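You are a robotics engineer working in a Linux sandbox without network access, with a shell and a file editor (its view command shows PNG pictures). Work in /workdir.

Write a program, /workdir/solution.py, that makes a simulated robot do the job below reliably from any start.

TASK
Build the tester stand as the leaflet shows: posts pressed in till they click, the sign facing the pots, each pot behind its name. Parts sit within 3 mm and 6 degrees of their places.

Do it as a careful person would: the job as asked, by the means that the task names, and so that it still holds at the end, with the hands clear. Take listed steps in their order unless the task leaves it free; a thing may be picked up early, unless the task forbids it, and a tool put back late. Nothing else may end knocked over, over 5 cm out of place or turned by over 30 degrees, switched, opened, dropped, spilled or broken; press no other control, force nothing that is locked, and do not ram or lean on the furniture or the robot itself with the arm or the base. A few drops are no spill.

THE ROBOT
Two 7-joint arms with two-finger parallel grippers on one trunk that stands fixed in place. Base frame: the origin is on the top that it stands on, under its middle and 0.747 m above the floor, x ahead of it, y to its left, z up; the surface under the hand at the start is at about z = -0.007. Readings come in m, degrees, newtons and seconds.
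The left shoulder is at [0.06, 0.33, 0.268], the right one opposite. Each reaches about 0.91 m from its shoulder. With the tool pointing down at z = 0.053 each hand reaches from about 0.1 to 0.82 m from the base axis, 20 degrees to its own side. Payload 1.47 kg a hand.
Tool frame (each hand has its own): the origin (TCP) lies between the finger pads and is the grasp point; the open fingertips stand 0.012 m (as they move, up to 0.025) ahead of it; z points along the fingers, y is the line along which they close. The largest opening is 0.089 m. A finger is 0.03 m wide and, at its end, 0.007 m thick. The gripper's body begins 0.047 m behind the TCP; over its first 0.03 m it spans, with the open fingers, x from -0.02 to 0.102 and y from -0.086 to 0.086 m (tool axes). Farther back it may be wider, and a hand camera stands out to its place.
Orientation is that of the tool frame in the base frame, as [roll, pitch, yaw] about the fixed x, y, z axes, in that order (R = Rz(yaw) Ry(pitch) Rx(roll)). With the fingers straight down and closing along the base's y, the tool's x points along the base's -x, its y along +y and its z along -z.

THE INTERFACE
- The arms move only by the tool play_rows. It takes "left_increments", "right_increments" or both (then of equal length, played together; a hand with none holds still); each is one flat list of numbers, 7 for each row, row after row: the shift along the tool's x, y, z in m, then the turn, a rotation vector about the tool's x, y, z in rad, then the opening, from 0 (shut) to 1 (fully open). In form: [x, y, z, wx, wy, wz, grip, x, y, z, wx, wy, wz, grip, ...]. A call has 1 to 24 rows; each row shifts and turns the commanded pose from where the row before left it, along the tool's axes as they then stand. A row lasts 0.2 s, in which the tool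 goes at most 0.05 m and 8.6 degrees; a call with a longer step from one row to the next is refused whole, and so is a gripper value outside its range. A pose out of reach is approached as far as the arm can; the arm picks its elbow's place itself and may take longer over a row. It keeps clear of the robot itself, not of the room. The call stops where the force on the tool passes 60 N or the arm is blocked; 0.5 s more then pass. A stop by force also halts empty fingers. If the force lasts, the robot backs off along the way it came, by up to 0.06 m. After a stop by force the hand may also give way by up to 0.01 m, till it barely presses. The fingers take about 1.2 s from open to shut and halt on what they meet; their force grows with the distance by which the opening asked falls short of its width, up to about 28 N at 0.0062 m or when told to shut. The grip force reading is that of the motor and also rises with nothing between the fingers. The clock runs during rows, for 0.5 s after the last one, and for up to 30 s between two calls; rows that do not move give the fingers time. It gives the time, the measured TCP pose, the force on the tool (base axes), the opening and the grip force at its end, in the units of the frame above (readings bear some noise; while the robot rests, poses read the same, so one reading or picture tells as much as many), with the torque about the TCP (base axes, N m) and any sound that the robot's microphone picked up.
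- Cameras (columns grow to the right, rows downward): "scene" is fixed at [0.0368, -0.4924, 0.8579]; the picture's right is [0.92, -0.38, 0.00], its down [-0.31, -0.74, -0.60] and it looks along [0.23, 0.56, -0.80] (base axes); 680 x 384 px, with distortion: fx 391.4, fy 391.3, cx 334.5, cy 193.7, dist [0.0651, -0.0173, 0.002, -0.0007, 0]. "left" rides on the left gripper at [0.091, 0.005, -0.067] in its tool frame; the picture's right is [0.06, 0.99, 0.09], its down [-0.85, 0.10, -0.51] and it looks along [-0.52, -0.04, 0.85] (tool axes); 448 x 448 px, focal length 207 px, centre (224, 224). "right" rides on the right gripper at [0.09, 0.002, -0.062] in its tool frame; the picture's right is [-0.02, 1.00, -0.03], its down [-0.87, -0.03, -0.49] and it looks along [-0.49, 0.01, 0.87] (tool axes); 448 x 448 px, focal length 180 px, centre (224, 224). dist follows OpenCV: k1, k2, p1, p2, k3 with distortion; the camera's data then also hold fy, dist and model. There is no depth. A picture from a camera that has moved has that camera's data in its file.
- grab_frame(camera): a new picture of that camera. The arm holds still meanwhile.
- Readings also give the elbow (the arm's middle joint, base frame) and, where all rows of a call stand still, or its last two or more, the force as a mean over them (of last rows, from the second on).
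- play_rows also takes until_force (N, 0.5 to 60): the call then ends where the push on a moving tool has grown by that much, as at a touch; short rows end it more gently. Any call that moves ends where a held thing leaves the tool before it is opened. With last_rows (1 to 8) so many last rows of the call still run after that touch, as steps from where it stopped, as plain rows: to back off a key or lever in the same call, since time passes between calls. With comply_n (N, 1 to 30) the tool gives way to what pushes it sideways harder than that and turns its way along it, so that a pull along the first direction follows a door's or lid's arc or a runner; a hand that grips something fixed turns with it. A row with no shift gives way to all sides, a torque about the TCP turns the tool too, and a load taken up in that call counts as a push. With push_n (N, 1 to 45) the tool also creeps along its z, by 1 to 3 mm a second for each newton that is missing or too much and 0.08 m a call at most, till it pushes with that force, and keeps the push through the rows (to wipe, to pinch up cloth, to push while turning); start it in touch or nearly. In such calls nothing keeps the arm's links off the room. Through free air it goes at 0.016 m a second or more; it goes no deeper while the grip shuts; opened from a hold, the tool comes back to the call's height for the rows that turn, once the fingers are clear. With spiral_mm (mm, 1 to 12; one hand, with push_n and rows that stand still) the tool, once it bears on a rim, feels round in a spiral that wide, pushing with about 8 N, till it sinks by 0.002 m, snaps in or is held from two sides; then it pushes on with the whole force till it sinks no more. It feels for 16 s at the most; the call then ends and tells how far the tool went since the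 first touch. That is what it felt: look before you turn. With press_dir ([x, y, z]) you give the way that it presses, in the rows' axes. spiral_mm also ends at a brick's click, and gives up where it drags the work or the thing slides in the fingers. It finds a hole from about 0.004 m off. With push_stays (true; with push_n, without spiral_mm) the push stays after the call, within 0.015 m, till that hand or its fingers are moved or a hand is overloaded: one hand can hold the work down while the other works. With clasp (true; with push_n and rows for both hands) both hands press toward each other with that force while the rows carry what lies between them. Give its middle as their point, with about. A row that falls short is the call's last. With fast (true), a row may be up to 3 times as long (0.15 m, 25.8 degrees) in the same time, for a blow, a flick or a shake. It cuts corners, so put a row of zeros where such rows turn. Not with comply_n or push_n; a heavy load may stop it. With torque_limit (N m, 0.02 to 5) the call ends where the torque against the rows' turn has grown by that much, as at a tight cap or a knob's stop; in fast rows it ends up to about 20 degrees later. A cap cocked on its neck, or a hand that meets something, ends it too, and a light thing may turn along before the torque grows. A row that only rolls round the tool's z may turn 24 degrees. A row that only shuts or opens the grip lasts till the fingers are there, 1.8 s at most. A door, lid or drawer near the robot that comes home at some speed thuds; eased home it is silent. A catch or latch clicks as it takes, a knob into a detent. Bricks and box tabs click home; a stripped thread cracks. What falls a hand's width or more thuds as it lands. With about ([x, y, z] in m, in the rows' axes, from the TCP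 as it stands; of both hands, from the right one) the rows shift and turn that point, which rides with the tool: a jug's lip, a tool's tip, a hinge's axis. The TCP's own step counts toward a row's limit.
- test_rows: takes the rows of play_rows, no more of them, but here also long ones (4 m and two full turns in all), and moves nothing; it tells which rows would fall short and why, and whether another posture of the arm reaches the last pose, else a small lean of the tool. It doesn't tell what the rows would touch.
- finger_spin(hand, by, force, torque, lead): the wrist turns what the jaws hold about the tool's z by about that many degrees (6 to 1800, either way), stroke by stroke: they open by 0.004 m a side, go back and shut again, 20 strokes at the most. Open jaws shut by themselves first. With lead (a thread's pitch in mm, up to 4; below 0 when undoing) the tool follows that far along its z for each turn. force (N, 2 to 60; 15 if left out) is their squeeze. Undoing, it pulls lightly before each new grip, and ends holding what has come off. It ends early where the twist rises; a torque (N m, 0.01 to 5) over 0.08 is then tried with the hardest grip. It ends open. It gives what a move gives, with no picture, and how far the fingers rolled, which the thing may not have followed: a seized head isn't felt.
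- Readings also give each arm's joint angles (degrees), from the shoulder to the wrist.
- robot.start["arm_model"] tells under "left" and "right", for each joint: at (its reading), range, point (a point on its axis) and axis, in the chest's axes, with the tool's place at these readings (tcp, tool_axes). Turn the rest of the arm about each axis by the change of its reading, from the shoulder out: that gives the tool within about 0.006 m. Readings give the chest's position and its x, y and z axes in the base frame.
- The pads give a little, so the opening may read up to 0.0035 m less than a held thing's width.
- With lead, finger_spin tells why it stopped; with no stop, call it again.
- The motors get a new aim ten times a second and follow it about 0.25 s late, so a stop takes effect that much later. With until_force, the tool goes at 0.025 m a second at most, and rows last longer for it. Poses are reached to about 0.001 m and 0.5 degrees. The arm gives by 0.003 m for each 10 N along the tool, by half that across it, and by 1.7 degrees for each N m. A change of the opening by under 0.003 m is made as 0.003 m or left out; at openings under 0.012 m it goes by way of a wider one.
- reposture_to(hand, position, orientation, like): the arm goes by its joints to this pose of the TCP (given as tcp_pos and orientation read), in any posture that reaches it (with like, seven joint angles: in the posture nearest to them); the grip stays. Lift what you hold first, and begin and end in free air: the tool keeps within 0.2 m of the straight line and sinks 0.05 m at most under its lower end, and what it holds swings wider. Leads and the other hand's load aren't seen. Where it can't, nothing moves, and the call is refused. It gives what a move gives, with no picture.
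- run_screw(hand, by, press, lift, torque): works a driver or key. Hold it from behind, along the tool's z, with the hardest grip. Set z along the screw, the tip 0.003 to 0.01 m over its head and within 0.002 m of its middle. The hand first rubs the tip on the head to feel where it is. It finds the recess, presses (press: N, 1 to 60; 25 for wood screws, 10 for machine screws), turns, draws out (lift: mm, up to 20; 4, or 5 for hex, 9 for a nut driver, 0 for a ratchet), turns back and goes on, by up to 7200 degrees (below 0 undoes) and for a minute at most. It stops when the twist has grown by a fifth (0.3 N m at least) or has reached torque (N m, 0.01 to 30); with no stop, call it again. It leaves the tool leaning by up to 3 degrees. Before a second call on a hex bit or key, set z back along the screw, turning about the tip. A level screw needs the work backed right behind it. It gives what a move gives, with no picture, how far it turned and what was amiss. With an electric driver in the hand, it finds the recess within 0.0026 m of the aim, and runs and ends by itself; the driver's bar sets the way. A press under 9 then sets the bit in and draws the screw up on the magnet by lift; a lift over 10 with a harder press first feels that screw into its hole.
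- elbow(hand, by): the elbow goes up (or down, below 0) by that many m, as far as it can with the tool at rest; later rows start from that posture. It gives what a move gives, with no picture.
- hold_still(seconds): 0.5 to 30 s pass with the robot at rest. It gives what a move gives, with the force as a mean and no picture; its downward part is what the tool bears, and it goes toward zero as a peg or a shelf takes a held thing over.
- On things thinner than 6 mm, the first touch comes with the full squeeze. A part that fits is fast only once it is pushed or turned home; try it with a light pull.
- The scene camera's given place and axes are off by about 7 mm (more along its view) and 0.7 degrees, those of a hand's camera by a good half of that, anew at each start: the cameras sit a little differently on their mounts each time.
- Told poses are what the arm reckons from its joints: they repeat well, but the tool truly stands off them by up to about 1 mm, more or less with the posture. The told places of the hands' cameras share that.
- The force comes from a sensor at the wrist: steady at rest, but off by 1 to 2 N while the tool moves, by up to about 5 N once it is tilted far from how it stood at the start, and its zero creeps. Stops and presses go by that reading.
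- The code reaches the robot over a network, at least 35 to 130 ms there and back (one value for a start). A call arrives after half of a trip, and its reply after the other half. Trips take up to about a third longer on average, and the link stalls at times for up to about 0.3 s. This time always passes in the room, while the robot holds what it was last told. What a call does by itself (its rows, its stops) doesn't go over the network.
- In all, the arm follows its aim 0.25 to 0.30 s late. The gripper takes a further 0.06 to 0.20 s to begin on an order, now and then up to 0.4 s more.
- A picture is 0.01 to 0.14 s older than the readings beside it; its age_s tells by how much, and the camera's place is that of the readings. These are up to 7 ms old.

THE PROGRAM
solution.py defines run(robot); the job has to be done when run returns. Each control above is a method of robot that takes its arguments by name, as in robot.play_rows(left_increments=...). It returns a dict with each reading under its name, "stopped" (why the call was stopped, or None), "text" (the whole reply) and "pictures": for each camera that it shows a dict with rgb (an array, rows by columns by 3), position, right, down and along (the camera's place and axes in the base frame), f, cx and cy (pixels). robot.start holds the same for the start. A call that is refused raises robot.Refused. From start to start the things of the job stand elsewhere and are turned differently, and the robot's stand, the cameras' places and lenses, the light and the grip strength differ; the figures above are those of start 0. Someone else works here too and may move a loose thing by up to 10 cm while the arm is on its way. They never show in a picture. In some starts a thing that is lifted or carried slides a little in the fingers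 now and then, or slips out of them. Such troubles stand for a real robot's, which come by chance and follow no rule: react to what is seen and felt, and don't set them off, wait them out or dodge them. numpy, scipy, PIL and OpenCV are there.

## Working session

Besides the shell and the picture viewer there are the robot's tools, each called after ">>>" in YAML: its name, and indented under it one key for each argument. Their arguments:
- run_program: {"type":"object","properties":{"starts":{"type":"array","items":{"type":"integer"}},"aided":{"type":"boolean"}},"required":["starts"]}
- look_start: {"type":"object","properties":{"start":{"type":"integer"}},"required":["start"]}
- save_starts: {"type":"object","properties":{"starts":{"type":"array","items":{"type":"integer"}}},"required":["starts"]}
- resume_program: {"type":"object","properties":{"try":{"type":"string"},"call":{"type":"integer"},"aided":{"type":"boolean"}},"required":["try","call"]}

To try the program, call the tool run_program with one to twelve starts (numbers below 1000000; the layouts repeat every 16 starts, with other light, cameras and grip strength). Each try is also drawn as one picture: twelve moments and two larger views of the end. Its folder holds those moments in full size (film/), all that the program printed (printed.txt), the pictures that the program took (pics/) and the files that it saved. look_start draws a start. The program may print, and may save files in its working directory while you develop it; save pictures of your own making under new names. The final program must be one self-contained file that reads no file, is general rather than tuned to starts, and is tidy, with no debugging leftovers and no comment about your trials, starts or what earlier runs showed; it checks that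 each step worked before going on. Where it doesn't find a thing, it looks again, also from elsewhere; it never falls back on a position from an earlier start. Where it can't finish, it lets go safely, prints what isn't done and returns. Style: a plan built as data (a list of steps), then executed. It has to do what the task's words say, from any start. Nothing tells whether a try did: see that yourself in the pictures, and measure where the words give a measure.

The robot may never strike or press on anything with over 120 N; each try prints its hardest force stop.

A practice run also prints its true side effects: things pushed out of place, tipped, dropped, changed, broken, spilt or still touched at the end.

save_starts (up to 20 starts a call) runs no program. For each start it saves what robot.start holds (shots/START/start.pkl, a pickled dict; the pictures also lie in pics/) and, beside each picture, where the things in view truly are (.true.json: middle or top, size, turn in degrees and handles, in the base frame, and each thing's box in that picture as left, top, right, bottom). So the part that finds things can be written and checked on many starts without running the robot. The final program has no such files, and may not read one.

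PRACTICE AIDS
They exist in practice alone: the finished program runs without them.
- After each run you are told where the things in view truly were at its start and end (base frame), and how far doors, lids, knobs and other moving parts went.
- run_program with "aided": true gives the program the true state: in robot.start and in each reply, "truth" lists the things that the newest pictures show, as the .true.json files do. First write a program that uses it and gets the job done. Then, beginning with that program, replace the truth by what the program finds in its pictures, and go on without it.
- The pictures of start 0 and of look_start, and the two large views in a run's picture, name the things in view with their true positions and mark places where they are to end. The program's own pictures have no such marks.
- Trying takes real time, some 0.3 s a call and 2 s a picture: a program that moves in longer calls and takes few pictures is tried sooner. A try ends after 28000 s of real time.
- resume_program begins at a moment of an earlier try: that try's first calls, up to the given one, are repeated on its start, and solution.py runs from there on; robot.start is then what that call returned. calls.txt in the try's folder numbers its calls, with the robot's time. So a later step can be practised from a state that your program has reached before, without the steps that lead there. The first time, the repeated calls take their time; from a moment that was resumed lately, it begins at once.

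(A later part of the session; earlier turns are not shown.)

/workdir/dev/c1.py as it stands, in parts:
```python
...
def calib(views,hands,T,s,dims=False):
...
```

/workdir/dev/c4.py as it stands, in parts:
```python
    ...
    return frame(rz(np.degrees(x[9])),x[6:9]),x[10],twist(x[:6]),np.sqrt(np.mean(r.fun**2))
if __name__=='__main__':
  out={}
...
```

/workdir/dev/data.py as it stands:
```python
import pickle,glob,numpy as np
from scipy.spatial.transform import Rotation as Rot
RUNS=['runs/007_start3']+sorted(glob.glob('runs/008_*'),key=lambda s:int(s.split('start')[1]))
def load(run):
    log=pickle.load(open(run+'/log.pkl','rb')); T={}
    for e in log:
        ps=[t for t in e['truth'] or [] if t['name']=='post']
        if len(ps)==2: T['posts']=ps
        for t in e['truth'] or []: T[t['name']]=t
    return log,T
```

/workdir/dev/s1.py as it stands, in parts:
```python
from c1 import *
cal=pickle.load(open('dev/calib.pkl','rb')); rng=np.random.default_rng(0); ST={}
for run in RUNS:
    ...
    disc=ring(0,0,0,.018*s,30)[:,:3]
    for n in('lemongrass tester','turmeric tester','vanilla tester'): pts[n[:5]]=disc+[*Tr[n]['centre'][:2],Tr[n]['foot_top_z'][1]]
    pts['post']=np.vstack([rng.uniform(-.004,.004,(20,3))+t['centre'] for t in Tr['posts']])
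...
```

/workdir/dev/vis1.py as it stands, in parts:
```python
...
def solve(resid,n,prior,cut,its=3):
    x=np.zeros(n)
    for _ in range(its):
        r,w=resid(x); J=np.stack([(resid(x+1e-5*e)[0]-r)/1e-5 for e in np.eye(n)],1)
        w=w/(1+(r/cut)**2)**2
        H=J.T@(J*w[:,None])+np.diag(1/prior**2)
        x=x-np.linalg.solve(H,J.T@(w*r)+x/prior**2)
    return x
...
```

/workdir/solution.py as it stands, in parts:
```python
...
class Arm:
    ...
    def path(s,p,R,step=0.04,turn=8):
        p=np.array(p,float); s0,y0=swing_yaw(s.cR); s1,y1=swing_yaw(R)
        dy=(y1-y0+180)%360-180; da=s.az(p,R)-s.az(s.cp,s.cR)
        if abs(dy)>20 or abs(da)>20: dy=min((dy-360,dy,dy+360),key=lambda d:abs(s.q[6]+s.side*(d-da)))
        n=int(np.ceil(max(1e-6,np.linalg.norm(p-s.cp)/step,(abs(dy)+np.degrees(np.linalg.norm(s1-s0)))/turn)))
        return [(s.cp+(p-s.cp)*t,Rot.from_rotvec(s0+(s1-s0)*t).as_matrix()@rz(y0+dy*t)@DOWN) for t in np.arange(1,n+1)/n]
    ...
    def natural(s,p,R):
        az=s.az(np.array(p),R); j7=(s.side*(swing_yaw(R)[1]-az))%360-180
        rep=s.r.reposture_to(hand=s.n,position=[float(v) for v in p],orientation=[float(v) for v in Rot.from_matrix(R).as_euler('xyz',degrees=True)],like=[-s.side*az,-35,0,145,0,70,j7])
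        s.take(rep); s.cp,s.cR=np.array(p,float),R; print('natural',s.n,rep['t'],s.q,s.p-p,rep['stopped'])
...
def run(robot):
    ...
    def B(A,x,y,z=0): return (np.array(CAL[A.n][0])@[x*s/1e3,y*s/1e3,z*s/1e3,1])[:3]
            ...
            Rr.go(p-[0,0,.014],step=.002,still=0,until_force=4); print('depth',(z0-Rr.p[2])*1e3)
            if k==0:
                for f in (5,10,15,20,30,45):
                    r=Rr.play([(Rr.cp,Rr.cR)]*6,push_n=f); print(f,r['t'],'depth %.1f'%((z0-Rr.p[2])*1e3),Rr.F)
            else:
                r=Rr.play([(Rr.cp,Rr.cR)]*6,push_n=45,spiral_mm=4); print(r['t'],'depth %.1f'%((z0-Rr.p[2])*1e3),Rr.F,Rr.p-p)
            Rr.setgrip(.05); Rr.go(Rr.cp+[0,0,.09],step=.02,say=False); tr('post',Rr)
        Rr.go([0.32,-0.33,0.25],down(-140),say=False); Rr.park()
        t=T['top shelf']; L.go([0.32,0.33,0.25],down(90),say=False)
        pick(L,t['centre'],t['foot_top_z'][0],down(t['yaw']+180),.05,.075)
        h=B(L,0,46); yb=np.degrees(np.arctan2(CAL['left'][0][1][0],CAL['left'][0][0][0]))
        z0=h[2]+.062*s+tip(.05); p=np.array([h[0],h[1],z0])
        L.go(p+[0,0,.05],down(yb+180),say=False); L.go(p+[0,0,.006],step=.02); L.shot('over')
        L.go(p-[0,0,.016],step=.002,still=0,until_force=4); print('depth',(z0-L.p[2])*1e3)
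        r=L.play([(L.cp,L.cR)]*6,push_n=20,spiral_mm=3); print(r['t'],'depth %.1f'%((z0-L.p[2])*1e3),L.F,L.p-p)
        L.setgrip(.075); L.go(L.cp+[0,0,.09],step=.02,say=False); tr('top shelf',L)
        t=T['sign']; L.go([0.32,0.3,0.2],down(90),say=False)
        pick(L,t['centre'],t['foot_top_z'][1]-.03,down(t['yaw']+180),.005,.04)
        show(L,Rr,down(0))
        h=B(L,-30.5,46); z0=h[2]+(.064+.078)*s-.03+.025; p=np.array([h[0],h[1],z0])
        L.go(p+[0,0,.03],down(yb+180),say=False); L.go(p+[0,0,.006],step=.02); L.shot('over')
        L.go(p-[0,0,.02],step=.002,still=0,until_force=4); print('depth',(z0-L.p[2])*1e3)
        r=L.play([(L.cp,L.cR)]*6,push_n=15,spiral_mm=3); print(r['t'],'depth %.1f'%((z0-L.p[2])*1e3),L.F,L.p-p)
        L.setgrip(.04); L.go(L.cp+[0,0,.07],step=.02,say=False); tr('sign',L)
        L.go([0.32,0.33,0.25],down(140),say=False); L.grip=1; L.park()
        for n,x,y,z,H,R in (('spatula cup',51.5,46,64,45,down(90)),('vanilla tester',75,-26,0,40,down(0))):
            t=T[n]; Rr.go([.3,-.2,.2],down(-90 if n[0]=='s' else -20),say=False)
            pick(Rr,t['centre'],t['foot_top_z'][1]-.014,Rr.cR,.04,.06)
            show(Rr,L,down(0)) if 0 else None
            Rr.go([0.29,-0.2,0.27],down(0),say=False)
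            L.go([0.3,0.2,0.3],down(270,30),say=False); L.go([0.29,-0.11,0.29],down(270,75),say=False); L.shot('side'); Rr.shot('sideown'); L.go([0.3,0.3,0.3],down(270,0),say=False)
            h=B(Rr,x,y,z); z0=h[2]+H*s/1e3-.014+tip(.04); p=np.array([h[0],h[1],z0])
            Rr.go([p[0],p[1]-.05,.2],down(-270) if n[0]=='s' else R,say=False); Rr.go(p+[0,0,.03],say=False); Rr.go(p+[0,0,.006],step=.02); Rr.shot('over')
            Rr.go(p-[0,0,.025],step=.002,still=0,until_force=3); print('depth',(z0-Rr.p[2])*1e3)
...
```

```bash
cd /workdir && mkdir -p src
cat > src/a_geometry.py <<'E'
"""Builds the tester stand: two posts, the top shelf, the sign, the cup and three pots.

Every part is found by fitting its outline to pictures of the hand cameras, which are first
calibrated on the stand's base. PLAN, at the end of the file, lists the steps.
"""
import itertools
from collections import namedtuple
from functools import cached_property

import cv2
import numpy as np
from numpy.linalg import inv, norm
from scipy.optimize import least_squares
from scipy.spatial.transform import Rotation

MM = 1e-3
DEG = np.pi / 180
UP = np.array([0.0, 0.0, 1.0])


# ---------------------------------------------------------------- poses (4 x 4 matrices)

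def frame(axes, origin):
    pose = np.eye(4)
    pose[:3, :3], pose[:3, 3] = axes[:3, :3], origin
    return pose


def shift(x, y, z):
    return frame(np.eye(3), (x, y, z))


def twist(x):
    """The pose of a shift x[:3] and a rotation vector x[3:6]."""
    return frame(cv2.Rodrigues(np.asarray(x[3:6], float))[0], x[:3])


def rx(degrees):
    return twist([0, 0, 0, degrees * DEG, 0, 0])


def ry(degrees):
    return twist([0, 0, 0, 0, degrees * DEG, 0])


def rz(degrees):
    return twist([0, 0, 0, 0, 0, degrees * DEG])


def apply(pose, points):
    """Points carried by a pose, or by each of a stack of poses."""
    moved = np.asarray(points) @ np.swapaxes(pose[..., :3, :3], -1, -2)
    return moved + (pose[:3, 3] if pose.ndim == 2 else pose[:, None, :3, 3])


def place(pose):
    return pose[..., :3, 3]


def raised(pose, height):
    return shift(0, 0, height) @ pose


def unit(vector):
    return vector / (norm(vector, axis=-1, keepdims=True) + 1e-12)


def heading(vector):
    return np.arctan2(vector[1], vector[0]) / DEG


def wrap(degrees):
    return (degrees + 180) % 360 - 180


def angle(a, b):
    return np.arctan2(norm(np.cross(a, b)), np.dot(a, b)) / DEG


def swing(a, b):
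    """The rotation vector of the shortest turn from direction a to direction b."""
    return unit(np.cross(a, b)) * angle(a, b) * DEG


def aligned(pose, axis, direction):
    """The pose turned about its origin till the given axis has that direction."""
    return frame(twist([0, 0, 0, *swing(pose[:3, axis], direction)]) @ pose, place(pose))


def grid(*axes):
    return np.stack(np.meshgrid(*axes, indexing="ij"), -1).reshape(-1, len(axes)).astype(float)


def span(low, high, step):
    return np.linspace(low, high, int(np.ceil((high - low) / step - 1e-6)) + 1)


def spread(turns, origins):
    """The stack of poses with each of the turns at each of the origins."""
    poses = np.tile(np.asarray(turns), (len(origins), 1, 1))
    poses[:, :3, 3] += np.repeat(origins, len(turns), 0)
    return poses


# ---------------------------------------------------------------- shapes
# An edge is a row of six numbers: a point and the direction in which the edge runs there.

def line(a, b, trim=1.5 * MM):
    a, b = np.array(a, float), np.array(b, float)
    length, along = norm(b - a), unit(b - a)
    trim = min(trim, length / 3)
    t = span(trim, length - trim, 2.5 * MM)[:, None]
    return np.c_[a + t * along, 0 * t + along]


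def ring(x, y, z, radius):
    a = np.linspace(0, 2 * np.pi, max(16, int(radius * 2.4 / MM)), endpoint=False)
    return np.c_[x + radius * np.cos(a), y + radius * np.sin(a), z + 0 * a, -np.sin(a), np.cos(a), 0 * a]


def rectangle(x, y, z, a, b, trim=1.5 * MM):
    ends = [(x - a, y - b, z), (x + a, y - b, z), (x + a, y + b, z), (x - a, y + b, z)]
    return np.vstack([line(ends[i - 1], ends[i], trim) for i in range(4)])


def facing(edges, eye):
    """How squarely the outer wall under each edge of a level outline faces the eye."""
    to_eye = unit(eye - edges[:, :3])
    return to_eye[:, 0] * edges[:, 4] - to_eye[:, 1] * edges[:, 3]


def box_corners(boxes):
    return np.vstack([grid(*box.T) for box in boxes])


def box_gaps(boxes, points):
    """The least distance of the points from each box, below 0 where one lies inside."""
    if not len(points):
        return np.ones(len(boxes))
    out = np.maximum(boxes[:, None, 0] - points, points - boxes[:, None, 1])
    return (norm(np.maximum(out, 0), axis=2) + np.minimum(out.max(2), 0)).min(1)


def boxes_hide(boxes, eye, points):
    t = (boxes[:, :, None] - eye) / (points - eye + 1e-12)
    enter, leave = t.min(1).max(2), t.max(1).min(2)
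    return ((enter < leave) & (enter < 1) & (enter > 0)).any(0)


Tint = namedtuple("Tint", "hue saturation value")
WOOD = Tint((15, 75), (0.2, 0.9), (0.1, 1))
DARK_BROWN = Tint((-5, 50), (0.25, 1), (0.06, 0.5))
ORANGE_BROWN = Tint((5, 50), (0.42, 1), (0.1, 1))
GREEN = Tint((75, 145), (0.33, 1), (0.08, 1))
PURPLE = Tint((245, 335), (0.13, 1), (0.06, 1))
GREY = Tint((-25, 335), (0, 0.33), (0.05, 0.85))
PAPER = Tint((-25, 335), (0, 0.3), (0.4, 1))


class Round:
    """A turned part: cylinders (bottom, top, radius) along z, about its middle."""
    sections = ()
    shows_top = True
    reversible = False

    def __init__(self, scale, tint):
        self.tint = tint
        self.cylinders = np.array(self.sections) * scale * MM
        self.half = self.cylinders[-1, 1]
        self.radius = self.cylinders[:, 2].max()
        self.cloud = np.vstack([ring(0, 0, z, r)[::2, :3] for low, high, r in self.cylinders
                                for z in span(low, high, 5 * MM)]
                               + [ring(0, 0, self.half, self.cylinders[-1, 2] * k)[::2, :3] for k in (0.3, 0.65)])
        self.skin = np.array(self.skin_mm) * scale * MM
        self.width = self.width_mm * scale * MM

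    def hides(self, eye, points, beyond=1.0):
        d, hidden = points - eye + 1e-12, np.zeros(len(points), bool)
        a, b = (d[:, :2] ** 2).sum(1), d[:, :2] @ eye[:2]
        for low, high, radius in self.cylinders + np.array([0.25, -0.25, -0.25]) * MM:
            root = np.sqrt(np.maximum(b * b - a * (eye[:2] @ eye[:2] - radius ** 2), 0))
            caps = (np.array([[low], [high]]) - eye[2]) / d[:, 2]
            enter, leave = np.maximum((-b - root) / a, caps.min(0)), np.minimum((root - b) / a, caps.max(0))
            hidden |= (enter < leave) & (enter < beyond) & (enter > 0)
        return hidden

    def edges(self, eye):
        edges = []
        for low, high, radius in self.cylinders:
            edges += [ring(0, 0, low, radius), ring(0, 0, high, radius)]
            for side in (-1, 1) if norm(eye[:2]) > 1.3 * radius else ():
                a = heading(eye) * DEG + side * np.arccos(radius / norm(eye[:2]))
                x, y = radius * np.cos(a), radius * np.sin(a)
                edges.append(line((x, y, low), (x, y, high)))
        edges = np.vstack(edges)
        top = self.shows_top & (edges[:, 2] > self.half - 1e-6) & (eye[2] > self.half)
        return edges[top | ~self.hides(eye, edges[:, :3], np.inf)]


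class Post(Round):
    sections = ((-36, -25, 4.5), (-25, 25, 11), (25, 36, 4.5))
    skin_mm = ((0, 0, 0), (0, 0, -17), (0, 0, 17), (0, 0, -8), (0, 0, 8))
    width_mm = 22
    shows_top = False
    reversible = True


class Cup(Round):
    sections = ((-22.5, -0.5, 18), (-0.5, 2, 21.3), (2, 22.5, 19.6))
    skin_mm = ((0, 0, 12), (11, 0, 12), (-11, 0, 12), (0, 11, 12), (0, -11, 12), (0, 0, -10))
    width_mm = 39


class Pot(Round):
    sections = ((-20, 7, 20.7), (7, 20, 22))
    skin_mm = ((17, 0, 17), (-17, 0, 17), (9, 15, 17), (9, -15, 17), (-9, 15, 17), (-9, -15, 17))
    width_mm = 43.5


class Board:
    """A flat part: boxes about its middle, with holes and prints in its top."""
    tint = WOOD
    boxes_mm = holes_mm = slots_mm = prints_mm = skin_mm = ()

    def __init__(self, scale):
        k = self.k = scale * MM
        self.boxes = np.array(self.boxes_mm) * k
        a, b, self.half = self.boxes[0, 1]
        self.width = 2 * b
        self.skin = np.array(self.skin_mm) * k
        self.cloud = np.vstack([grid(*[span(low, high, self.grain) for low, high in box.T]) for box in self.boxes])
        self.outline = rectangle(0, 0, self.half, a, b)
        self.marks = np.vstack(
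            [np.zeros((0, 6))] + [ring(x * k, y * k, self.half, r * k) for x, y, r in self.holes_mm]
            + [rectangle(x * k, y * k, self.half, p * k, q * k, 3 * MM) for x, y, p, q in self.prints_mm])

    def hides(self, eye, points):
        return boxes_hide(self.boxes, eye, points)

    def edges(self, eye):
        wall = facing(self.outline, eye)
        return np.vstack([self.outline[(wall < 0.02) | (wall > 0.2)], self.marks])


class Base(Board):
    """x runs along the row of pots, to the right of someone who reads the names; y away from them."""
    grain = 9 * MM
    boxes_mm = (((-125, -78, -9), (125, 78, 9)),)
    holes_mm = ((-95, 46, 5.2), (95, 46, 5.2))
    recesses_mm = ((-75, -26, 23.4), (0, -26, 23.4), (75, -26, 23.4))
    prints_mm = ((-75, -64, 33.7, 9.8), (0, -64, 33.7, 9.8), (75, -64, 33.7, 9.8))
    skin_mm = grid((-112, -37, 37, 112), (-30, 10), [9])

    def edges(self, eye):
        rims = np.vstack([ring(x, y, self.half, r) for x, y, r in np.array(self.recesses_mm) * self.k])
        return np.vstack([super().edges(eye), rims[facing(rims, eye) > 0]])


class Shelf(Board):
    grain = 6 * MM
    boxes_mm = (((-115, -26, -6), (115, 26, 6)),)
    holes_mm = ((52, 0, 19), (-95, 0, 5.4), (95, 0, 5.4))
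    prints_mm = ((-30, 0, 40.8, 3.3),)
    skin_mm = grid((-100, -60, -20, 20, 85), (-16, 16), [6])


class Holder(Board):
    """One of the blocks on the tray in which the posts are kept."""
    tint = GREY
    grain = 3 * MM
    boxes_mm = (((-13, -13, -8), (13, 13, 8)),)
    holes_mm = ((0, 0, 5.5),)
    skin_mm = grid((-8, 8), (-8, 8), [8])


class Sign(Board):
    """Stands in its x-z plane, with the tab below and the lettering toward -y."""
    tint = PURPLE
    grain = 6 * MM
    boxes_mm = (((-60, -2.5, -27), (60, 2.5, 39)), ((-40, -2.5, -39), (40, 2.5, -27)))
    skin_mm = grid((0, -48, 48), [0], (10, -12, 29))
    rim_mm = (((53, 39), (-53, 39)), ((-60, 32), (-60, -27)), ((-60, -27), (-40, -27)), ((-40, -27), (-40, -39)),
              ((-40, -39), (40, -39)), ((40, -39), (40, -27)), ((40, -27), (60, -27)), ((60, -27), (60, 32)))

    def edges(self, eye):
        edges = np.vstack([line((a[0], 0, a[1]), (b[0], 0, b[1])) for a, b in np.array(self.rim_mm) * self.k])
        to_eye = eye - edges[:, :3]
        rim_in_view = to_eye[:, 0] * edges[:, 5] - to_eye[:, 2] * edges[:, 3] > 0
        across = np.array([0, self.width / 2, 0, 0, 0, 0])
        if abs(eye[1]) < self.width:
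            return np.vstack([edges[rim_in_view] + across, edges[rim_in_view] - across])
        return edges + np.where(rim_in_view, -1, 1)[:, None] * np.sign(eye[1]) * across


Thing = namedtuple("Thing", "part pose")


def cloud_of(things):
    return np.vstack([np.zeros((0, 3))] + [apply(pose, part.cloud) for part, pose in things])


FULL_OPENING = 0.0887
FINGER_BOXES = 6


def fingertip(opening):
    """How far the fingertips stand ahead of the TCP: they swing forward as they shut."""
    return np.sqrt(0.055 ** 2 - (opening / 2 - 0.0089) ** 2) - 0.0305


def hand_boxes(opening):
    """The hand as boxes in the tool frame: fingers first, then links, body, camera and wrist."""
    h, t = opening / 2 / MM, fingertip(opening) / MM
    halves = np.array([((-11, h, t - 5), (11, h + 6.5, t)), ((-16, h, t - 41), (16, h + 6.5, t - 3.5)),
                       ((-9, h, t - 41), (9, h + 9.5, t - 9)), ((-16, h, t - 56), (16, h + 16, t - 39)),
                       ((-16, min(h, 20), t - 75), (16, h + 30, t - 54))])
    mirrored = np.sort(halves * (1, -1, 1), axis=1)
    wide = max(56, h + 42)
    body = [((-21, -wide, -100), (21, wide, -47)), ((-60, -56, -150), (40, 56, -77)),
            ((66, -25, -115), (122, 25, -47)), ((20, -15, -135), (100, 15, -85)), ((-50, -50, -290), (50, 50, -150))]
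    return np.vstack([np.stack([halves, mirrored], 1).reshape(-1, 2, 3), body]) * MM


E
cat > src/b_vision.py <<'E'
# ---------------------------------------------------------------- pictures

def sample(image, pixels, how=cv2.INTER_LINEAR):
    where = np.ascontiguousarray(pixels, np.float32).reshape(len(pixels), -1, 2)
    return cv2.remap(image, where, None, how).reshape(pixels.shape[:-1] + image.shape[2:])


class View:
    """A picture of a hand camera; `mount` corrects the camera's told pose."""

    def __init__(self, picture, tool, opening, mount):
        self.image = cv2.GaussianBlur(np.asarray(picture["rgb"], np.float32), (0, 0), 0.7)
        axes = np.c_[picture["right"], picture["down"], picture["along"]]
        self.told = frame(Rotation.from_matrix(axes).as_matrix(), picture["position"])
        self.focal, self.centre = picture["f"], np.array([picture["cx"], picture["cy"]]) - 0.5
        self.tool, self.opening = tool, opening
        self.masks = {}
        self.remount(mount)

    def remount(self, mount):
        self.camera = self.told @ mount
        self.inverse, self.eye = inv(self.camera), place(self.camera)
        free = np.zeros(self.image.shape[:2], np.uint8)
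        free[3:-3, 3:-3] = 1
        self.inside = free > 0
        self.hand = hand_boxes(self.opening)[:11]
        for box in self.hand + np.array([[-MM], [MM]]):
            outline = np.clip(self.pixels(apply(self.tool, box_corners([box]))), -3000, 3000)
            cv2.fillConvexPoly(free, cv2.convexHull(outline.round().astype(np.int32)), 0)
        self.free = free > 0

    def lens(self, points):
        return self.focal * points[..., :2] / np.maximum(points[..., 2:], MM) + self.centre

    def pixels(self, points):
        return self.lens(apply(self.inverse, points))

    def on_level(self, pixels, z):
        """Where the rays through the pixels meet the height z."""
        rays = np.c_[(pixels - self.centre) / self.focal, np.ones(len(pixels))] @ self.camera[:3, :3].T
        return self.eye + rays * (z - self.eye[2]) / np.minimum(rays[:, 2:], -1e-3)

    def index(self, pixels):
        rows, columns = self.free.shape
        return (np.clip(pixels[..., 1] + 0.5, 0, rows - 1).astype(int),
                np.clip(pixels[..., 0] + 0.5, 0, columns - 1).astype(int))

    @cached_property
    def hsv(self):
        hsv = cv2.cvtColor(self.image / 255, cv2.COLOR_RGB2HSV)
        hsv[..., 0] = (hsv[..., 0] + 25) % 360 - 25
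        return hsv

    def mask(self, tint):
        if tint not in self.masks:
            low, high = np.array(tint).T
            mask = cv2.medianBlur(((self.hsv >= low) & (self.hsv <= high + 1e-3)).all(2).astype(np.uint8), 3)
            self.masks[tint] = cv2.morphologyEx(mask, cv2.MORPH_CLOSE, np.ones((5, 5))) > 0
        return self.masks[tint]

    @cached_property
    def edge_distance(self):
        """For each of eight directions, each pixel's distance from an edge that runs across it."""
        image = cv2.GaussianBlur(self.image, (0, 0), 0.6)
        gx, gy = cv2.Sobel(image, -1, 1, 0) / 8, cv2.Sobel(image, -1, 0, 1) / 8
        xx, xy, yy = (gx * gx).sum(2), (gx * gy).sum(2), (gy * gy).sum(2)
        turn = 0.5 * np.arctan2(2 * xy, xx - yy)
        steep = 1000 * np.sqrt(xx + yy) / (20 + image.mean(2))
        edges = cv2.Canny((steep * np.cos(turn)).astype(np.int16), (steep * np.sin(turn)).astype(np.int16),
                          28, 55, L2gradient=True) > 0
        return np.stack([cv2.distanceTransform((~edges | (abs(np.sin(turn - k * np.pi / 8)) > 0.38)).astype(np.uint8),
                                               cv2.DIST_L2, 3) for k in range(8)])

    def nearness(self, poses, edges, tolerance):
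        """For each pose, how near the edges come to edges of the picture (0 to 1)."""
        scores = [np.zeros(0)]
        for start in range(0, len(poses), 2000):
            stack = self.inverse @ poses[start:start + 2000]
            pixels = self.lens(apply(stack, edges[:, :3]))
            along = self.lens(apply(stack, edges[:, :3] + 1e-4 * edges[:, 3:])) - pixels
            k = np.round(np.arctan2(along[..., 0], -along[..., 1]) * 8 / np.pi).astype(int) % 8
            at = self.index(pixels)
            near = 1 / (1 + (self.edge_distance[(k, *at)] / tolerance) ** 2)
            scores.append(np.where(self.free[at], near, 0.35).mean(1))
        return np.concatenate(scores)

    def sees(self, points, others=()):
        """Which points are in the picture, behind neither the hand nor the other things."""
        back = inv(self.tool)
        seen = self.inside[self.index(self.pixels(points))]
        seen &= ~boxes_hide(self.hand, apply(back, self.eye), apply(back, points + MM * unit(self.eye - points)))
        for part, pose in others:
            back = inv(pose)
            seen &= ~part.hides(apply(back, self.eye), apply(back, points + 4 * MM * unit(self.eye - points)))
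        return seen

    def match(self, pose, edges, reach):
        """For each edge: the likeliest edge of the picture within reach pixels across it."""
        pixels = self.pixels(apply(pose, edges[:, :3]))
        along = unit(self.pixels(apply(pose, edges[:, :3] + 1e-4 * edges[:, 3:])) - pixels)
        across = np.c_[-along[:, 1], along[:, 0]]
        steps = np.arange(-reach - 1, reach + 1.01, 0.5)
        where = pixels[:, None] + across[:, None] * steps[:, None]
        colours = sum(sample(self.image, where + along[:, None] * k) for k in (-1, 0, 1)) / 3
        steep = norm(colours[:, 2:] - colours[:, :-2], axis=2) / (20 + colours.mean((1, 2)))[:, None]
        middle, steps = steep[:, 1:-1], steps[2:-2]
        peak = (middle >= steep[:, 2:]) & (middle > steep[:, :-2]) & self.inside[self.index(where[:, 2:-2])]
        rows, best = np.arange(len(edges)), np.argmax(np.sqrt(middle) * peak * np.exp(-0.5 * (steps / reach) ** 2), 1)
        a, b, c = (steep[rows, best + k] for k in range(3))
        offset = steps[best] + 0.5 * np.clip(0.5 * (a - c) / np.minimum(a - 2 * b + c, -1e-9), -1, 1)
        weight = np.clip((b - 0.02) / 0.05, 0, 1) * peak[rows, best]
        return Match(edges[:, :3], pixels + across * offset[:, None], across, offset, weight)


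Match = namedtuple("Match", "points pixels across offset weight")
Found = namedtuple("Found", "score pose")


# ---------------------------------------------------------------- fitting a part to pictures

def edges_in_view(part, pose, view, others):
    edges = part.edges(apply(inv(pose), view.eye))
    seen = view.sees(apply(pose, edges[:, :3]), others)
    return edges[seen], seen.mean()


def fit(part, pose, views, leeway, others=(), reaches=(5, 4, 3, 2, 2), axes=None):
    """Draws a pose onto the pictures' edges.

    leeway holds how far it may be off in each of six ways (mm, degrees), about the part's middle
    and along the given axes, else along those of the room.
    """
    pivot = frame(np.eye(3) if axes is None else axes, place(pose))
    rest, x = inv(pivot) @ pose, np.zeros(6)
    stiffness = (np.array(leeway) * np.repeat([MM, DEG], 3)) ** -2.0
    for reach in reaches:
        pose = pivot @ twist(x) @ rest
        seen = [(view, edges_in_view(part, pose, view, others)[0]) for view in views]
        matches = [(view, view.match(pose, edges, reach)) for view, edges in seen if len(edges) > 5]
        if not matches:
            break

        def misses(x):
            moved = pivot @ twist(x) @ rest
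            return np.concatenate([((view.pixels(apply(moved, m.points)) - m.pixels) * m.across).sum(1)
                                   for view, m in matches])

        miss = misses(x)
        slope = np.stack([(misses(x + 1e-5 * e) - miss) / 1e-5 for e in np.eye(6)], 1)
        for _ in range(3):
            weight = np.concatenate([m.weight for _, m in matches]) / (1 + (2 * miss / reach) ** 2) ** 2
            step = np.linalg.solve(slope.T @ (slope * weight[:, None]) + np.diag(stiffness),
                                   slope.T @ (weight * miss) + stiffness * x)
            x, miss = x - step, miss - slope @ step
    return pivot @ twist(x) @ rest


def agreement(part, pose, view, others=(), within=1.1):
    """How well a picture bears a pose out (0 to 1), and what share of the part it shows."""
    edges, share = edges_in_view(part, pose, view, others)
    if len(edges) < 10:
        return 0.0, 0.0
    match = view.match(pose, edges, 2)
    at = view.index(view.pixels(apply(pose, part.skin)))
    open_skin = view.free[at] & view.sees(apply(pose, part.skin), others)
    coloured = (view.mask(part.tint)[at][open_skin].sum() + 0.5) / (open_skin.sum() + 0.5)
    return float(np.mean(match.weight * (abs(match.offset) < within)) * min(1, coloured / 0.7)), share


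def judge(part, pose, views, others=()):
    """The agreement over several pictures; a part that few of them show counts less."""
    scores, shares = np.array([agreement(part, pose, view, others) for view in views]).T
    return Found(float(scores @ shares / max(shares.sum(), 0.6 * min(len(views), 2))), pose)


def nearness(part, poses, view, tolerance=2.5, count=50):
    """View.nearness for a part, whose outline depends on the side that it is seen from."""
    eyes = ((view.eye - place(poses))[:, None] @ poses[:, :3, :3])[:, 0]
    if isinstance(part, Round):
        spins = np.tile(np.eye(4), (len(poses), 1, 1))
        x, y = unit(eyes[:, :2] + 1e-9).T
        spins[:, 0, 0], spins[:, 0, 1], spins[:, 1, 0], spins[:, 1, 1] = x, -y, y, x
        poses, eyes = poses @ spins, np.c_[norm(eyes[:, :2], axis=1), 0 * x, eyes[:, 2]]
        sides = np.round(np.arctan2(eyes[:, 2], eyes[:, 0]) / (10 * DEG))
    else:
        sides = (eyes > 0) @ (1, 2, 4)
    scores = np.zeros(len(poses))
    for side in np.unique(sides):
        edges = part.edges(eyes[sides == side].mean(0))
        scores[sides == side] = view.nearness(poses[sides == side], edges[::max(1, len(edges) // count)], tolerance)
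    return scores


def peaks(poses, scores, count, apart):
    """The best poses, no two of them closer together than apart."""
    best = []
    while len(best) < count and len(poses):
        best.append(poses[scores.argmax()])
        far = norm(place(poses) - place(best[-1]), axis=1) > apart
        poses, scores = poses[far], scores[far]
    return best


def coloured(tint, points, views):
    """For each row of points: in how many pictures they show, and what share has the tint there."""
    shown = right = 0
    for view in views:
        at = view.index(view.pixels(points))
        shown, right = shown + view.free[at].mean(1), right + (view.free[at] & view.mask(tint)[at]).mean(1)
    return shown, right / np.maximum(shown, 1e-6)


def resting_ways(part):
    """The ways in which a part may rest: its turns, and the height of its middle over its foot."""
    if isinstance(part, Round):
        lying = [rz(a) @ ry(90) for a in range(0, 180 if part.reversible else 360, 12)]
        ways = [([np.eye(4)], part.half), (lying, part.radius)]
        return ways if part.reversible else ways + [([rx(180)], part.half)]
    if isinstance(part, Sign):
        return [([rz(a) for a in range(0, 180, 4)], part.half),
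                ([rz(a) @ rx(90) for a in range(0, 360, 5)], part.width / 2)]
    return [([rz(a) for a in range(0, 90, 10)], part.half)]


def guesses_by_tint(part, views, spots, table):
    """Likely poses over the spots, for each way of resting in turn."""
    for turns, height in resting_ways(part):
        origins = np.vstack([np.c_[spots, np.full(len(spots), table + height + k * MM)] for k in (3, 10, 18)])
        around = 0.7 * part.skin if len(turns) == 1 else grid((-8 * MM, 0, 8 * MM), (-8 * MM, 0, 8 * MM), [0])
        shown, share = coloured(part.tint, origins[:, None] + around, views)
        keep = np.flatnonzero((shown > 1.2) & (share > 0.2))
        poses = spread(turns, origins[keep[np.argsort(-share[keep], kind="stable")[:400000 // len(turns)]]])
        poses = poses[coloured(part.tint, apply(poses, part.skin), views)[1] > 0.65]
        if len(poses):
            yield peaks(poses, sum(nearness(part, poses, view, count=30) for view in views), 8, 8 * MM)


def shelf_guesses(part, views, spots, table):
    """Likely poses of the shelf: laid every way round the circles that may be its big hole."""
    x, _, radius = np.array(part.holes_mm[0]) * part.k
    turns = [rz(a) @ ry(b) @ shift(-x, 0, -part.half) for a in range(0, 360, 2) for b in (-7, 0, 7)]
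    circles = spread([np.eye(4)], np.vstack([np.c_[spots, np.full(len(spots), table + k * MM)] for k in (15, 23, 31, 39)]))
    scores = sum(view.nearness(circles, ring(0, 0, 0, radius)[::3], 2.5) for view in views)
    poses = spread(turns, place(np.array(peaks(circles, scores, 24, 7 * MM))))
    yield peaks(poses, sum(nearness(part, poses, view, 3, 80) for view in views), 5, 6 * MM)


def search(part, views, spots, table, others=(), wanted=1, enough=0.6):
    """The poses in which the pictures show the part over any of the spots, best first."""
    found = []
    for guesses in (shelf_guesses if isinstance(part, Shelf) else guesses_by_tint)(part, views, spots, table):
        for pose in guesses:
            pose = fit(part, pose, views, (8, 8, 8, 3, 3, 6), others, (6, 4, 3))
            found.append(judge(part, fit(part, pose, views, (8, 8, 8, 8, 8, 8), others, (3, 2, 2)), views, others))
        found = sorted((f for f in found if f.score > enough and f.pose[2, 3] > table), key=lambda f: -f.score)
        found = [f for i, f in enumerate(found)
                 if all(norm(place(f.pose) - place(g.pose)) > max(0.8 * part.width, 0.017) for g in found[:i])]
        if sum(f.score > enough + 0.12 for f in found) >= wanted:
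            break
    return found


# ---------------------------------------------------------------- the base and the cameras

def find_base(view, base, level, sizes):
    """The base in one picture, sought from its green name. Its distance goes with its size."""
    count, labels, stats, _ = cv2.connectedComponentsWithStats(view.mask(GREEN).astype(np.uint8))
    poses = []
    for label in 1 + np.argsort(-stats[1:, cv2.CC_STAT_AREA])[:5]:
        points = view.on_level(np.argwhere(labels == label)[:, ::-1], level)
        (x, y), (a, b), turn = cv2.minAreaRect((points[:, :2] / MM).astype(np.float32))
        if 45 < max(a, b) < 95 and 10 < min(a, b) < 32:
            turns = [rz(turn + 90 * (a < b) + flip + more) @ shift(-p * base.k, -q * base.k, -base.half)
                     for flip in (0, 180) for more in range(-8, 9) for p, q, _, _ in base.prints_mm]
            poses.append(spread(turns, view.eye + (np.array([x * MM, y * MM, level]) - view.eye) / sizes[:, None]))
    if not poses:
        return Found(0.0, None)
    poses = np.vstack(poses)
    found = []
    for pose in peaks(poses, nearness(base, poses, view, 3, 150), 3, 4 * MM):
        pose = fit(base, pose, [view], (20, 20, 20, 0.1, 0.1, 3), reaches=(8, 6, 5, 4))
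        pose = fit(base, pose, [view], (20, 20, 20, 2, 2, 2), reaches=(4, 3, 2, 2))
        found.append(judge(base, pose, [view]))
    return max(found, key=lambda f: f.score)


def solve_mount(views, poses):
    """The camera's mount, the base's pose and the kit's scale from the base as each picture shows it."""
    points = [edges_in_view(Base(1), pose, view, ())[0][:, :3] for view, pose in zip(views, poses)]
    pixels = [view.pixels(apply(pose, p)) for view, pose, p in zip(views, poses, points)]

    def misses(x):
        stand = shift(*x[6:9]) @ rz(x[9])
        return np.concatenate([(view.lens(apply(inv(view.told @ twist(x)) @ stand, p * x[10])) - q).ravel()
                               for view, p, q in zip(views, points, pixels)])

    result = least_squares(misses, np.r_[np.zeros(6), place(poses[0]), heading(poses[0][:3, 0]), 1], method="lm")
    x = result.x
    return twist(x), shift(*x[6:9]) @ rz(x[9]), x[10], np.sqrt(np.mean(result.fun ** 2))


E
cat > dev/t1.py <<'E'
import sys,time; sys.path.insert(0,'dev')
from data import RUNS,load
import pickle
exec(open('src/a_geometry.py').read()+open('src/b_vision.py').read())
np.set_printoptions(precision=1,suppress=True,linewidth=200)
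cal=pickle.load(open('dev/calib.pkl','rb'))
def mk(run,e): return View(e['pic'],frame(e['R'],e['p']),e['open'],cal[run,e['hand']][2])
def draw(v,things,sc=2,others=()):
    im=cv2.resize((255*(v.image[...,::-1]/255)**.7).astype(np.uint8),None,fx=sc,fy=sc,interpolation=cv2.INTER_CUBIC)
    cs,_=cv2.findContours(cv2.resize(v.free.astype(np.uint8),None,fx=sc,fy=sc,interpolation=0),0,2); cv2.drawContours(im,cs,-1,(255,128,0),1)
    for part,T in things:
        E,_=edges_in_view(part,T,v,others)
        if len(E)<3: continue
        m=v.match(T,E,2)
        for p,a,b in zip(v.pixels(apply(T,E[:,:3])),m.weight,m.offset):
            cv2.circle(im,tuple(int(round(q)) for q in (p+.5)*sc-.5),1 if sc>1.3 else 0,(0,255,0) if a>.5 and abs(b)<1.1 else (0,0,255),-1)
    return im
if __name__=='__main__':
  RES={}
  for run in RUNS:
    log,Tr=load(run); B,s,_=cal[run,'right']; table=B[2,3]-.018*s; print(run)
    for name,part,hand,tr,n in (('post',Post(s,DARK_BROWN),'right',Tr['posts'],2),('cup',Cup(s,GREY),'right',[Tr['spatula cup']],1),('green',Pot(s,GREEN),'right',[Tr['lemongrass tester']],1),
        ('warm',Pot(s,ORANGE_BROWN),'right',[Tr['turmeric tester'],Tr['vanilla tester']],2),('shelf',Shelf(s),'left',[Tr['top shelf']],1),('sign',Sign(s),'left',[Tr['sign']],1),('holder',Holder(s),'right',[],2)):
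        if len(sys.argv)>1 and name not in sys.argv: continue
        views=[mk(run,e) for e in log if e['hand']==hand and e['tag']=='tray']
        spots=grid(span(.08,.46,.003),B[1,3]+(span(-.5,.1,.003) if hand=='right' else span(0,.55,.003)))
        t=time.time(); F=search(part,views,spots,table,wanted=n,enough=.45); RES[run,name]=F; o=[]
        for f in F[:n+1]:
            d=min(((place(f.pose)-x['centre'])*1e3 for x in tr),key=norm) if tr else (place(f.pose)-[0,0,table])*1e3
            o.append('%.2f %s t%.0f'%(f.score,d if norm(d)<8 or not tr else 'FALSE',angle(f.pose[:3,2],UP)))
        print('  ',name,'%.1fs'%(time.time()-t),' | '.join(o))
  pickle.dump({k:[tuple(f) for f in F] for k,F in RES.items()},open('dev/res.pkl','wb'))
E
export OPENBLAS_NUM_THREADS=1; python3 dev/t1.py
```

```text
runs/007_start3
   post 1.4s 0.99 [-0.2  0.4 -0.3] t87 | 0.89 [-1.1  1.5 -0.7] t6 | 0.59 FALSE t96
   cup 0.2s 0.88 [ 0.4 -0.3 -1.5] t2
   green 0.2s 0.89 [ 0.7 -0.3 -0.9] t2
   warm 0.4s 0.93 [ 0.2 -0.5 -1.3] t2 | 0.84 [ 0.6 -0.7 -1.4] t3
   shelf 0.8s 1.00 [ 0.4 -0.3  0.6] t0
   sign 0.4s 0.89 FALSE t2
   holder 0.3s 1.00 [ 356.2 -188.6   12.7] t0 | 0.62 [  87.2 -281.9    5.8] t8 | 0.55 [ 345.5 -283.9   26.7] t11
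runs/008_start0
   post 0.4s 0.92 [ 2.2 -0.7 -2.6] t5 | 0.80 [ 0.  -2.1 -2.4] t3
   cup 0.5s 0.90 [-0.1 -2.4 -3.9] t6 | 0.53 FALSE t14
   green 0.2s 0.97 [-1.  -1.9 -1.5] t2
   warm 0.2s 0.99 [ 0.2 -1.1 -1. ] t1 | 0.87 [-2.5 -3.3 -2.6] t13
   shelf 0.7s 1.00 [-0.4 -0.4  0.3] t6
   sign 0.3s 0.86 [ 0.1  0.2 -0.1] t0
   holder 3.2s 0.96 [ 368.6 -231.8   11.6] t1 | 0.87 [193.7 -56.3   6.6] t9 | 0.58 [ 361.2 -172.1   11.4] t6
runs/008_start1
   post 2.6s 0.94 [ 0.1  0.1 -0.9] t90 | 0.89 [-2.3  1.1 -2.7] t6 | 0.58 FALSE t96
   cup 0.2s 0.84 [ 0.3  0.6 -2.6] t5
   green 0.2s 0.91 [ 0.3 -0.7 -2.4] t2
   warm 0.4s 0.97 [-0.5 -0.2 -1.1] t2 | 0.90 [-1.9 -3.9 -4. ] t15
   shelf 0.6s 1.00 [-1.7  0.6 -2.1] t7
   sign 0.6s 0.86 [ 0.6 -1.   0.6] t2 | 0.61 FALSE t2
   holder 0.3s 1.00 [371.1 -49.4  12.4] t2 | 0.55 [ 365.9 -198.9   19.3] t6 | 0.47 [ 360.5 -186.4   38. ] t9
runs/008_start2
   post 0.3s 0.90 [-0.3  0.3 -1.7] t1 | 0.90 [ 0.5 -0.1 -1.6] t1
   cup 0.4s 0.85 [-0.3  0.9 -3. ] t1
   green 0.2s 0.87 [ 0.1  0.3 -1. ] t2
   warm 0.2s 0.94 [ 0.  -2.2 -2. ] t12 | 0.92 [ 0.1  0.5 -0.8] t2
   shelf 0.8s 1.00 [ 0.3  1.1 -1.1] t5
   sign 0.5s 0.93 [1.1 1.  0.2] t1 | 0.66 FALSE t1
   holder 1.8s 0.61 [ 369.8 -111.2   13.9] t3 | 0.58 [  69.1 -245.4    2. ] t5 | 0.51 [367.  -43.1  11.7] t9
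runs/008_start4
   post 0.3s 0.93 [-2.3  2.  -2.1] t7 | 0.91 [-1.5 -0.5 -1.6] t4 | 0.46 FALSE t3
   cup 0.2s 0.88 [-0.5 -0.5 -0.3] t2
   green 0.2s 0.88 [-0.9 -0.  -2.1] t1
   warm 0.4s 0.94 [-2.5 -1.7 -1.7] t7 | 0.81 [-0.7  0.3 -0.7] t2
   shelf 0.6s 1.00 [-0.1 -0.5  0.2] t6
   sign 0.3s 0.86 FALSE t1
   holder 0.3s 0.69 [ 307.3 -232.2   10.9] t2 | 0.65 [ 326.8 -134.5   16.2] t7 | 0.56 [328.1 -67.    7.6] t1
runs/008_start5
   post 0.4s 0.93 [-2.3 -1.  -3.1] t5 | 0.84 [ 0.1 -1.6 -4.2] t5
   cup 0.3s 0.87 [-0.9 -0.9 -1.7] t3
   green 0.2s 0.84 [-1.4 -0.1 -3.6] t2
   warm 0.2s 0.95 [-0.9 -1.4 -3.3] t3 | 0.79 [-0.6 -0.7 -1.5] t3
   shelf 0.7s 0.99 [ 0.8  0.6 -0.6] t0
   sign 0.4s 0.83 FALSE t3
   holder 0.9s 0.91 [ 275.1 -104.8   11. ] t0 | 0.73 [ 114.4 -331.2    4.7] t18 | 0.72 [  88.  -281.3    6.4] t15
runs/008_start7
   post 0.3s 0.89 [ 0.8 -0.5  0.2] t2 | 0.64 FALSE t8 | 0.46 FALSE t8
   cup 0.2s 0.82 [-1.3  1.  -0.2] t2
   green 0.2s 0.89 [-1.7  1.3  0.9] t1
   warm 0.4s 0.93 [-1.4 -0.6  0.5] t3 | 0.88 [-2.2 -1.4  2.9] t6
   shelf 0.7s 1.00 [-0.6  0.2 -1.3] t7
   sign 0.4s 0.84 [-0.4  0.1  0.5] t1
   holder 0.3s 1.00 [ 357.7 -122.2   12.3] t2 | 1.00 [ 352.1 -184.2   13.2] t0 | 0.74 [  92.6 -283.    10.7] t3
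runs/008_start9
   post 0.4s 0.94 [-1.4  1.1 -2.7] t4 | 0.84 [-0.6  2.1 -2.6] t4 | 0.75 FALSE t8
   cup 0.3s 0.81 [ 0.9  0.  -1.9] t4
   green 0.2s 0.92 [ 3.1 -2.2 -4.8] t14
   warm 0.4s 0.95 [-1.2 -2.8 -3. ] t13 | 0.94 [-0.7 -0.8 -1.3] t2
   shelf 0.7s 1.00 [-1.3  0.  -0. ] t1
   sign 0.3s 0.89 [ 0.3  1.1 -0.3] t1 | 0.53 FALSE t1
   holder 0.4s 0.94 [ 361.7 -109.9   12.2] t1 | 0.72 [  98.4 -285.3    9.8] t1 | 0.71 [ 115.7 -331.9    6.9] t17
runs/008_start10
   post 1.3s 0.87 [ 0.6 -0.4 -2.1] t91 | 0.87 [ 0.1 -1.8 -3.2] t2 | 0.55 FALSE t84
   cup 0.2s 0.78 [ 0.6 -0.5 -5.1] t2
   green 0.2s 0.77 [ 0.4 -2.4 -2.9] t4
   warm 0.4s 0.91 [ 0.4 -2.1 -3.7] t3 | 0.86 [ 0.2 -1.3 -1.1] t3
   shelf 0.7s 1.00 [-0.3  0.6 -0.7] t6
   sign 0.3s 0.86 [ 0.6  0.5 -0.2] t1
   holder 0.3s 0.99 [339.9   8.9  13.5] t2 | 0.68 [ 136.2 -276.7   16. ] t12
runs/008_start11
   post 0.3s 0.91 [-1.5  0.3 -2.5] t5 | 0.87 [ 2.2 -1.2 -3.2] t6
   cup 0.2s 0.89 [ 2.   0.  -3.8] t9
   green 0.2s 0.88 [ 0.7 -1.8 -3.2] t4
   warm 0.4s 0.91 [-0.2 -2.  -2.1] t4 | 0.90 [ 0.7  0.4 -2.4] t2
   shelf 0.8s 0.98 [-0.4 -0.8 -1.3] t5
   sign 0.3s 0.87 [-0.7  0.4 -1.9] t1
   holder 0.4s 0.68 [ 115.5 -330.9    2.7] t23 | 0.65 [  96.3 -284.3    4.5] t15 | 0.52 [ 322.3 -295.5    7.8] t7
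runs/008_start12
   post 0.3s 0.96 [ 0.3 -0.  -1.7] t1 | 0.63 FALSE t6
   cup 0.2s 0.90 [-0.9 -0.7 -3. ] t1
   green 0.2s 0.92 [-0.4 -1.  -3. ] t2
   warm 0.4s 0.94 [-0.1 -1.3 -2.5] t2 | 0.88 [ 0.1 -0.6 -2.3] t1
   shelf 0.7s 1.00 [-0.  -0.4  0.7] t1
   sign 0.4s 0.79 [-0.9 -0.8  1.7] t2
   holder 0.5s 1.00 [ 350.8 -263.3   11.2] t1 | 0.99 [ 358.5 -203.1   10.9] t1 | 0.78 [  79.7 -383.3    2.2] t28
runs/008_start13
   post 0.2s 0.91 [-0.  -1.  -1.8] t2 | 0.86 [-0.4 -1.7 -1.3] t4
   cup 0.3s 0.85 [-2.3 -0.2 -3.8] t1
   green 0.2s 0.91 [-0.5 -0.8 -0.7] t1
   warm 0.4s 0.96 [-0.7 -1.  -1.4] t1 | 0.90 [-0.5 -0.4  0. ] t2
   shelf 0.8s 1.00 [0.3 0.  0. ] t0
   sign 0.3s 0.75 [-1.5  0.6  1.2] t1
   holder 0.4s 0.69 [ 115.  -330.8    6.8] t3 | 0.58 [ 132.  -317.8   27.9] t12 | 0.54 [ 318.1 -286.     9.9] t4
runs/008_start15
   post 0.3s 0.91 [-0.7 -0.7 -2. ] t2 | 0.88 [-0.6  1.8 -1.7] t5 | 0.62 FALSE t2
   cup 0.2s 0.91 [ 0.3 -1.3 -1.4] t2
   green 0.2s 0.94 [-0.4 -0.3 -1.1] t1
   warm 0.3s 0.89 [ 0.6 -0.2 -1.7] t1 | 0.88 [-0.6  0.7 -1.3] t1
   shelf 0.8s 1.00 [-0.4  0.4 -1.6] t1
   sign 0.4s 0.92 [ 0.7 -0.1 -1.4] t2 | 0.54 FALSE t2
   holder 0.3s 0.71 [ 116.9 -319.8   10.6] t11 | 0.61 [ 140.4 -319.3   18.2] t4
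```

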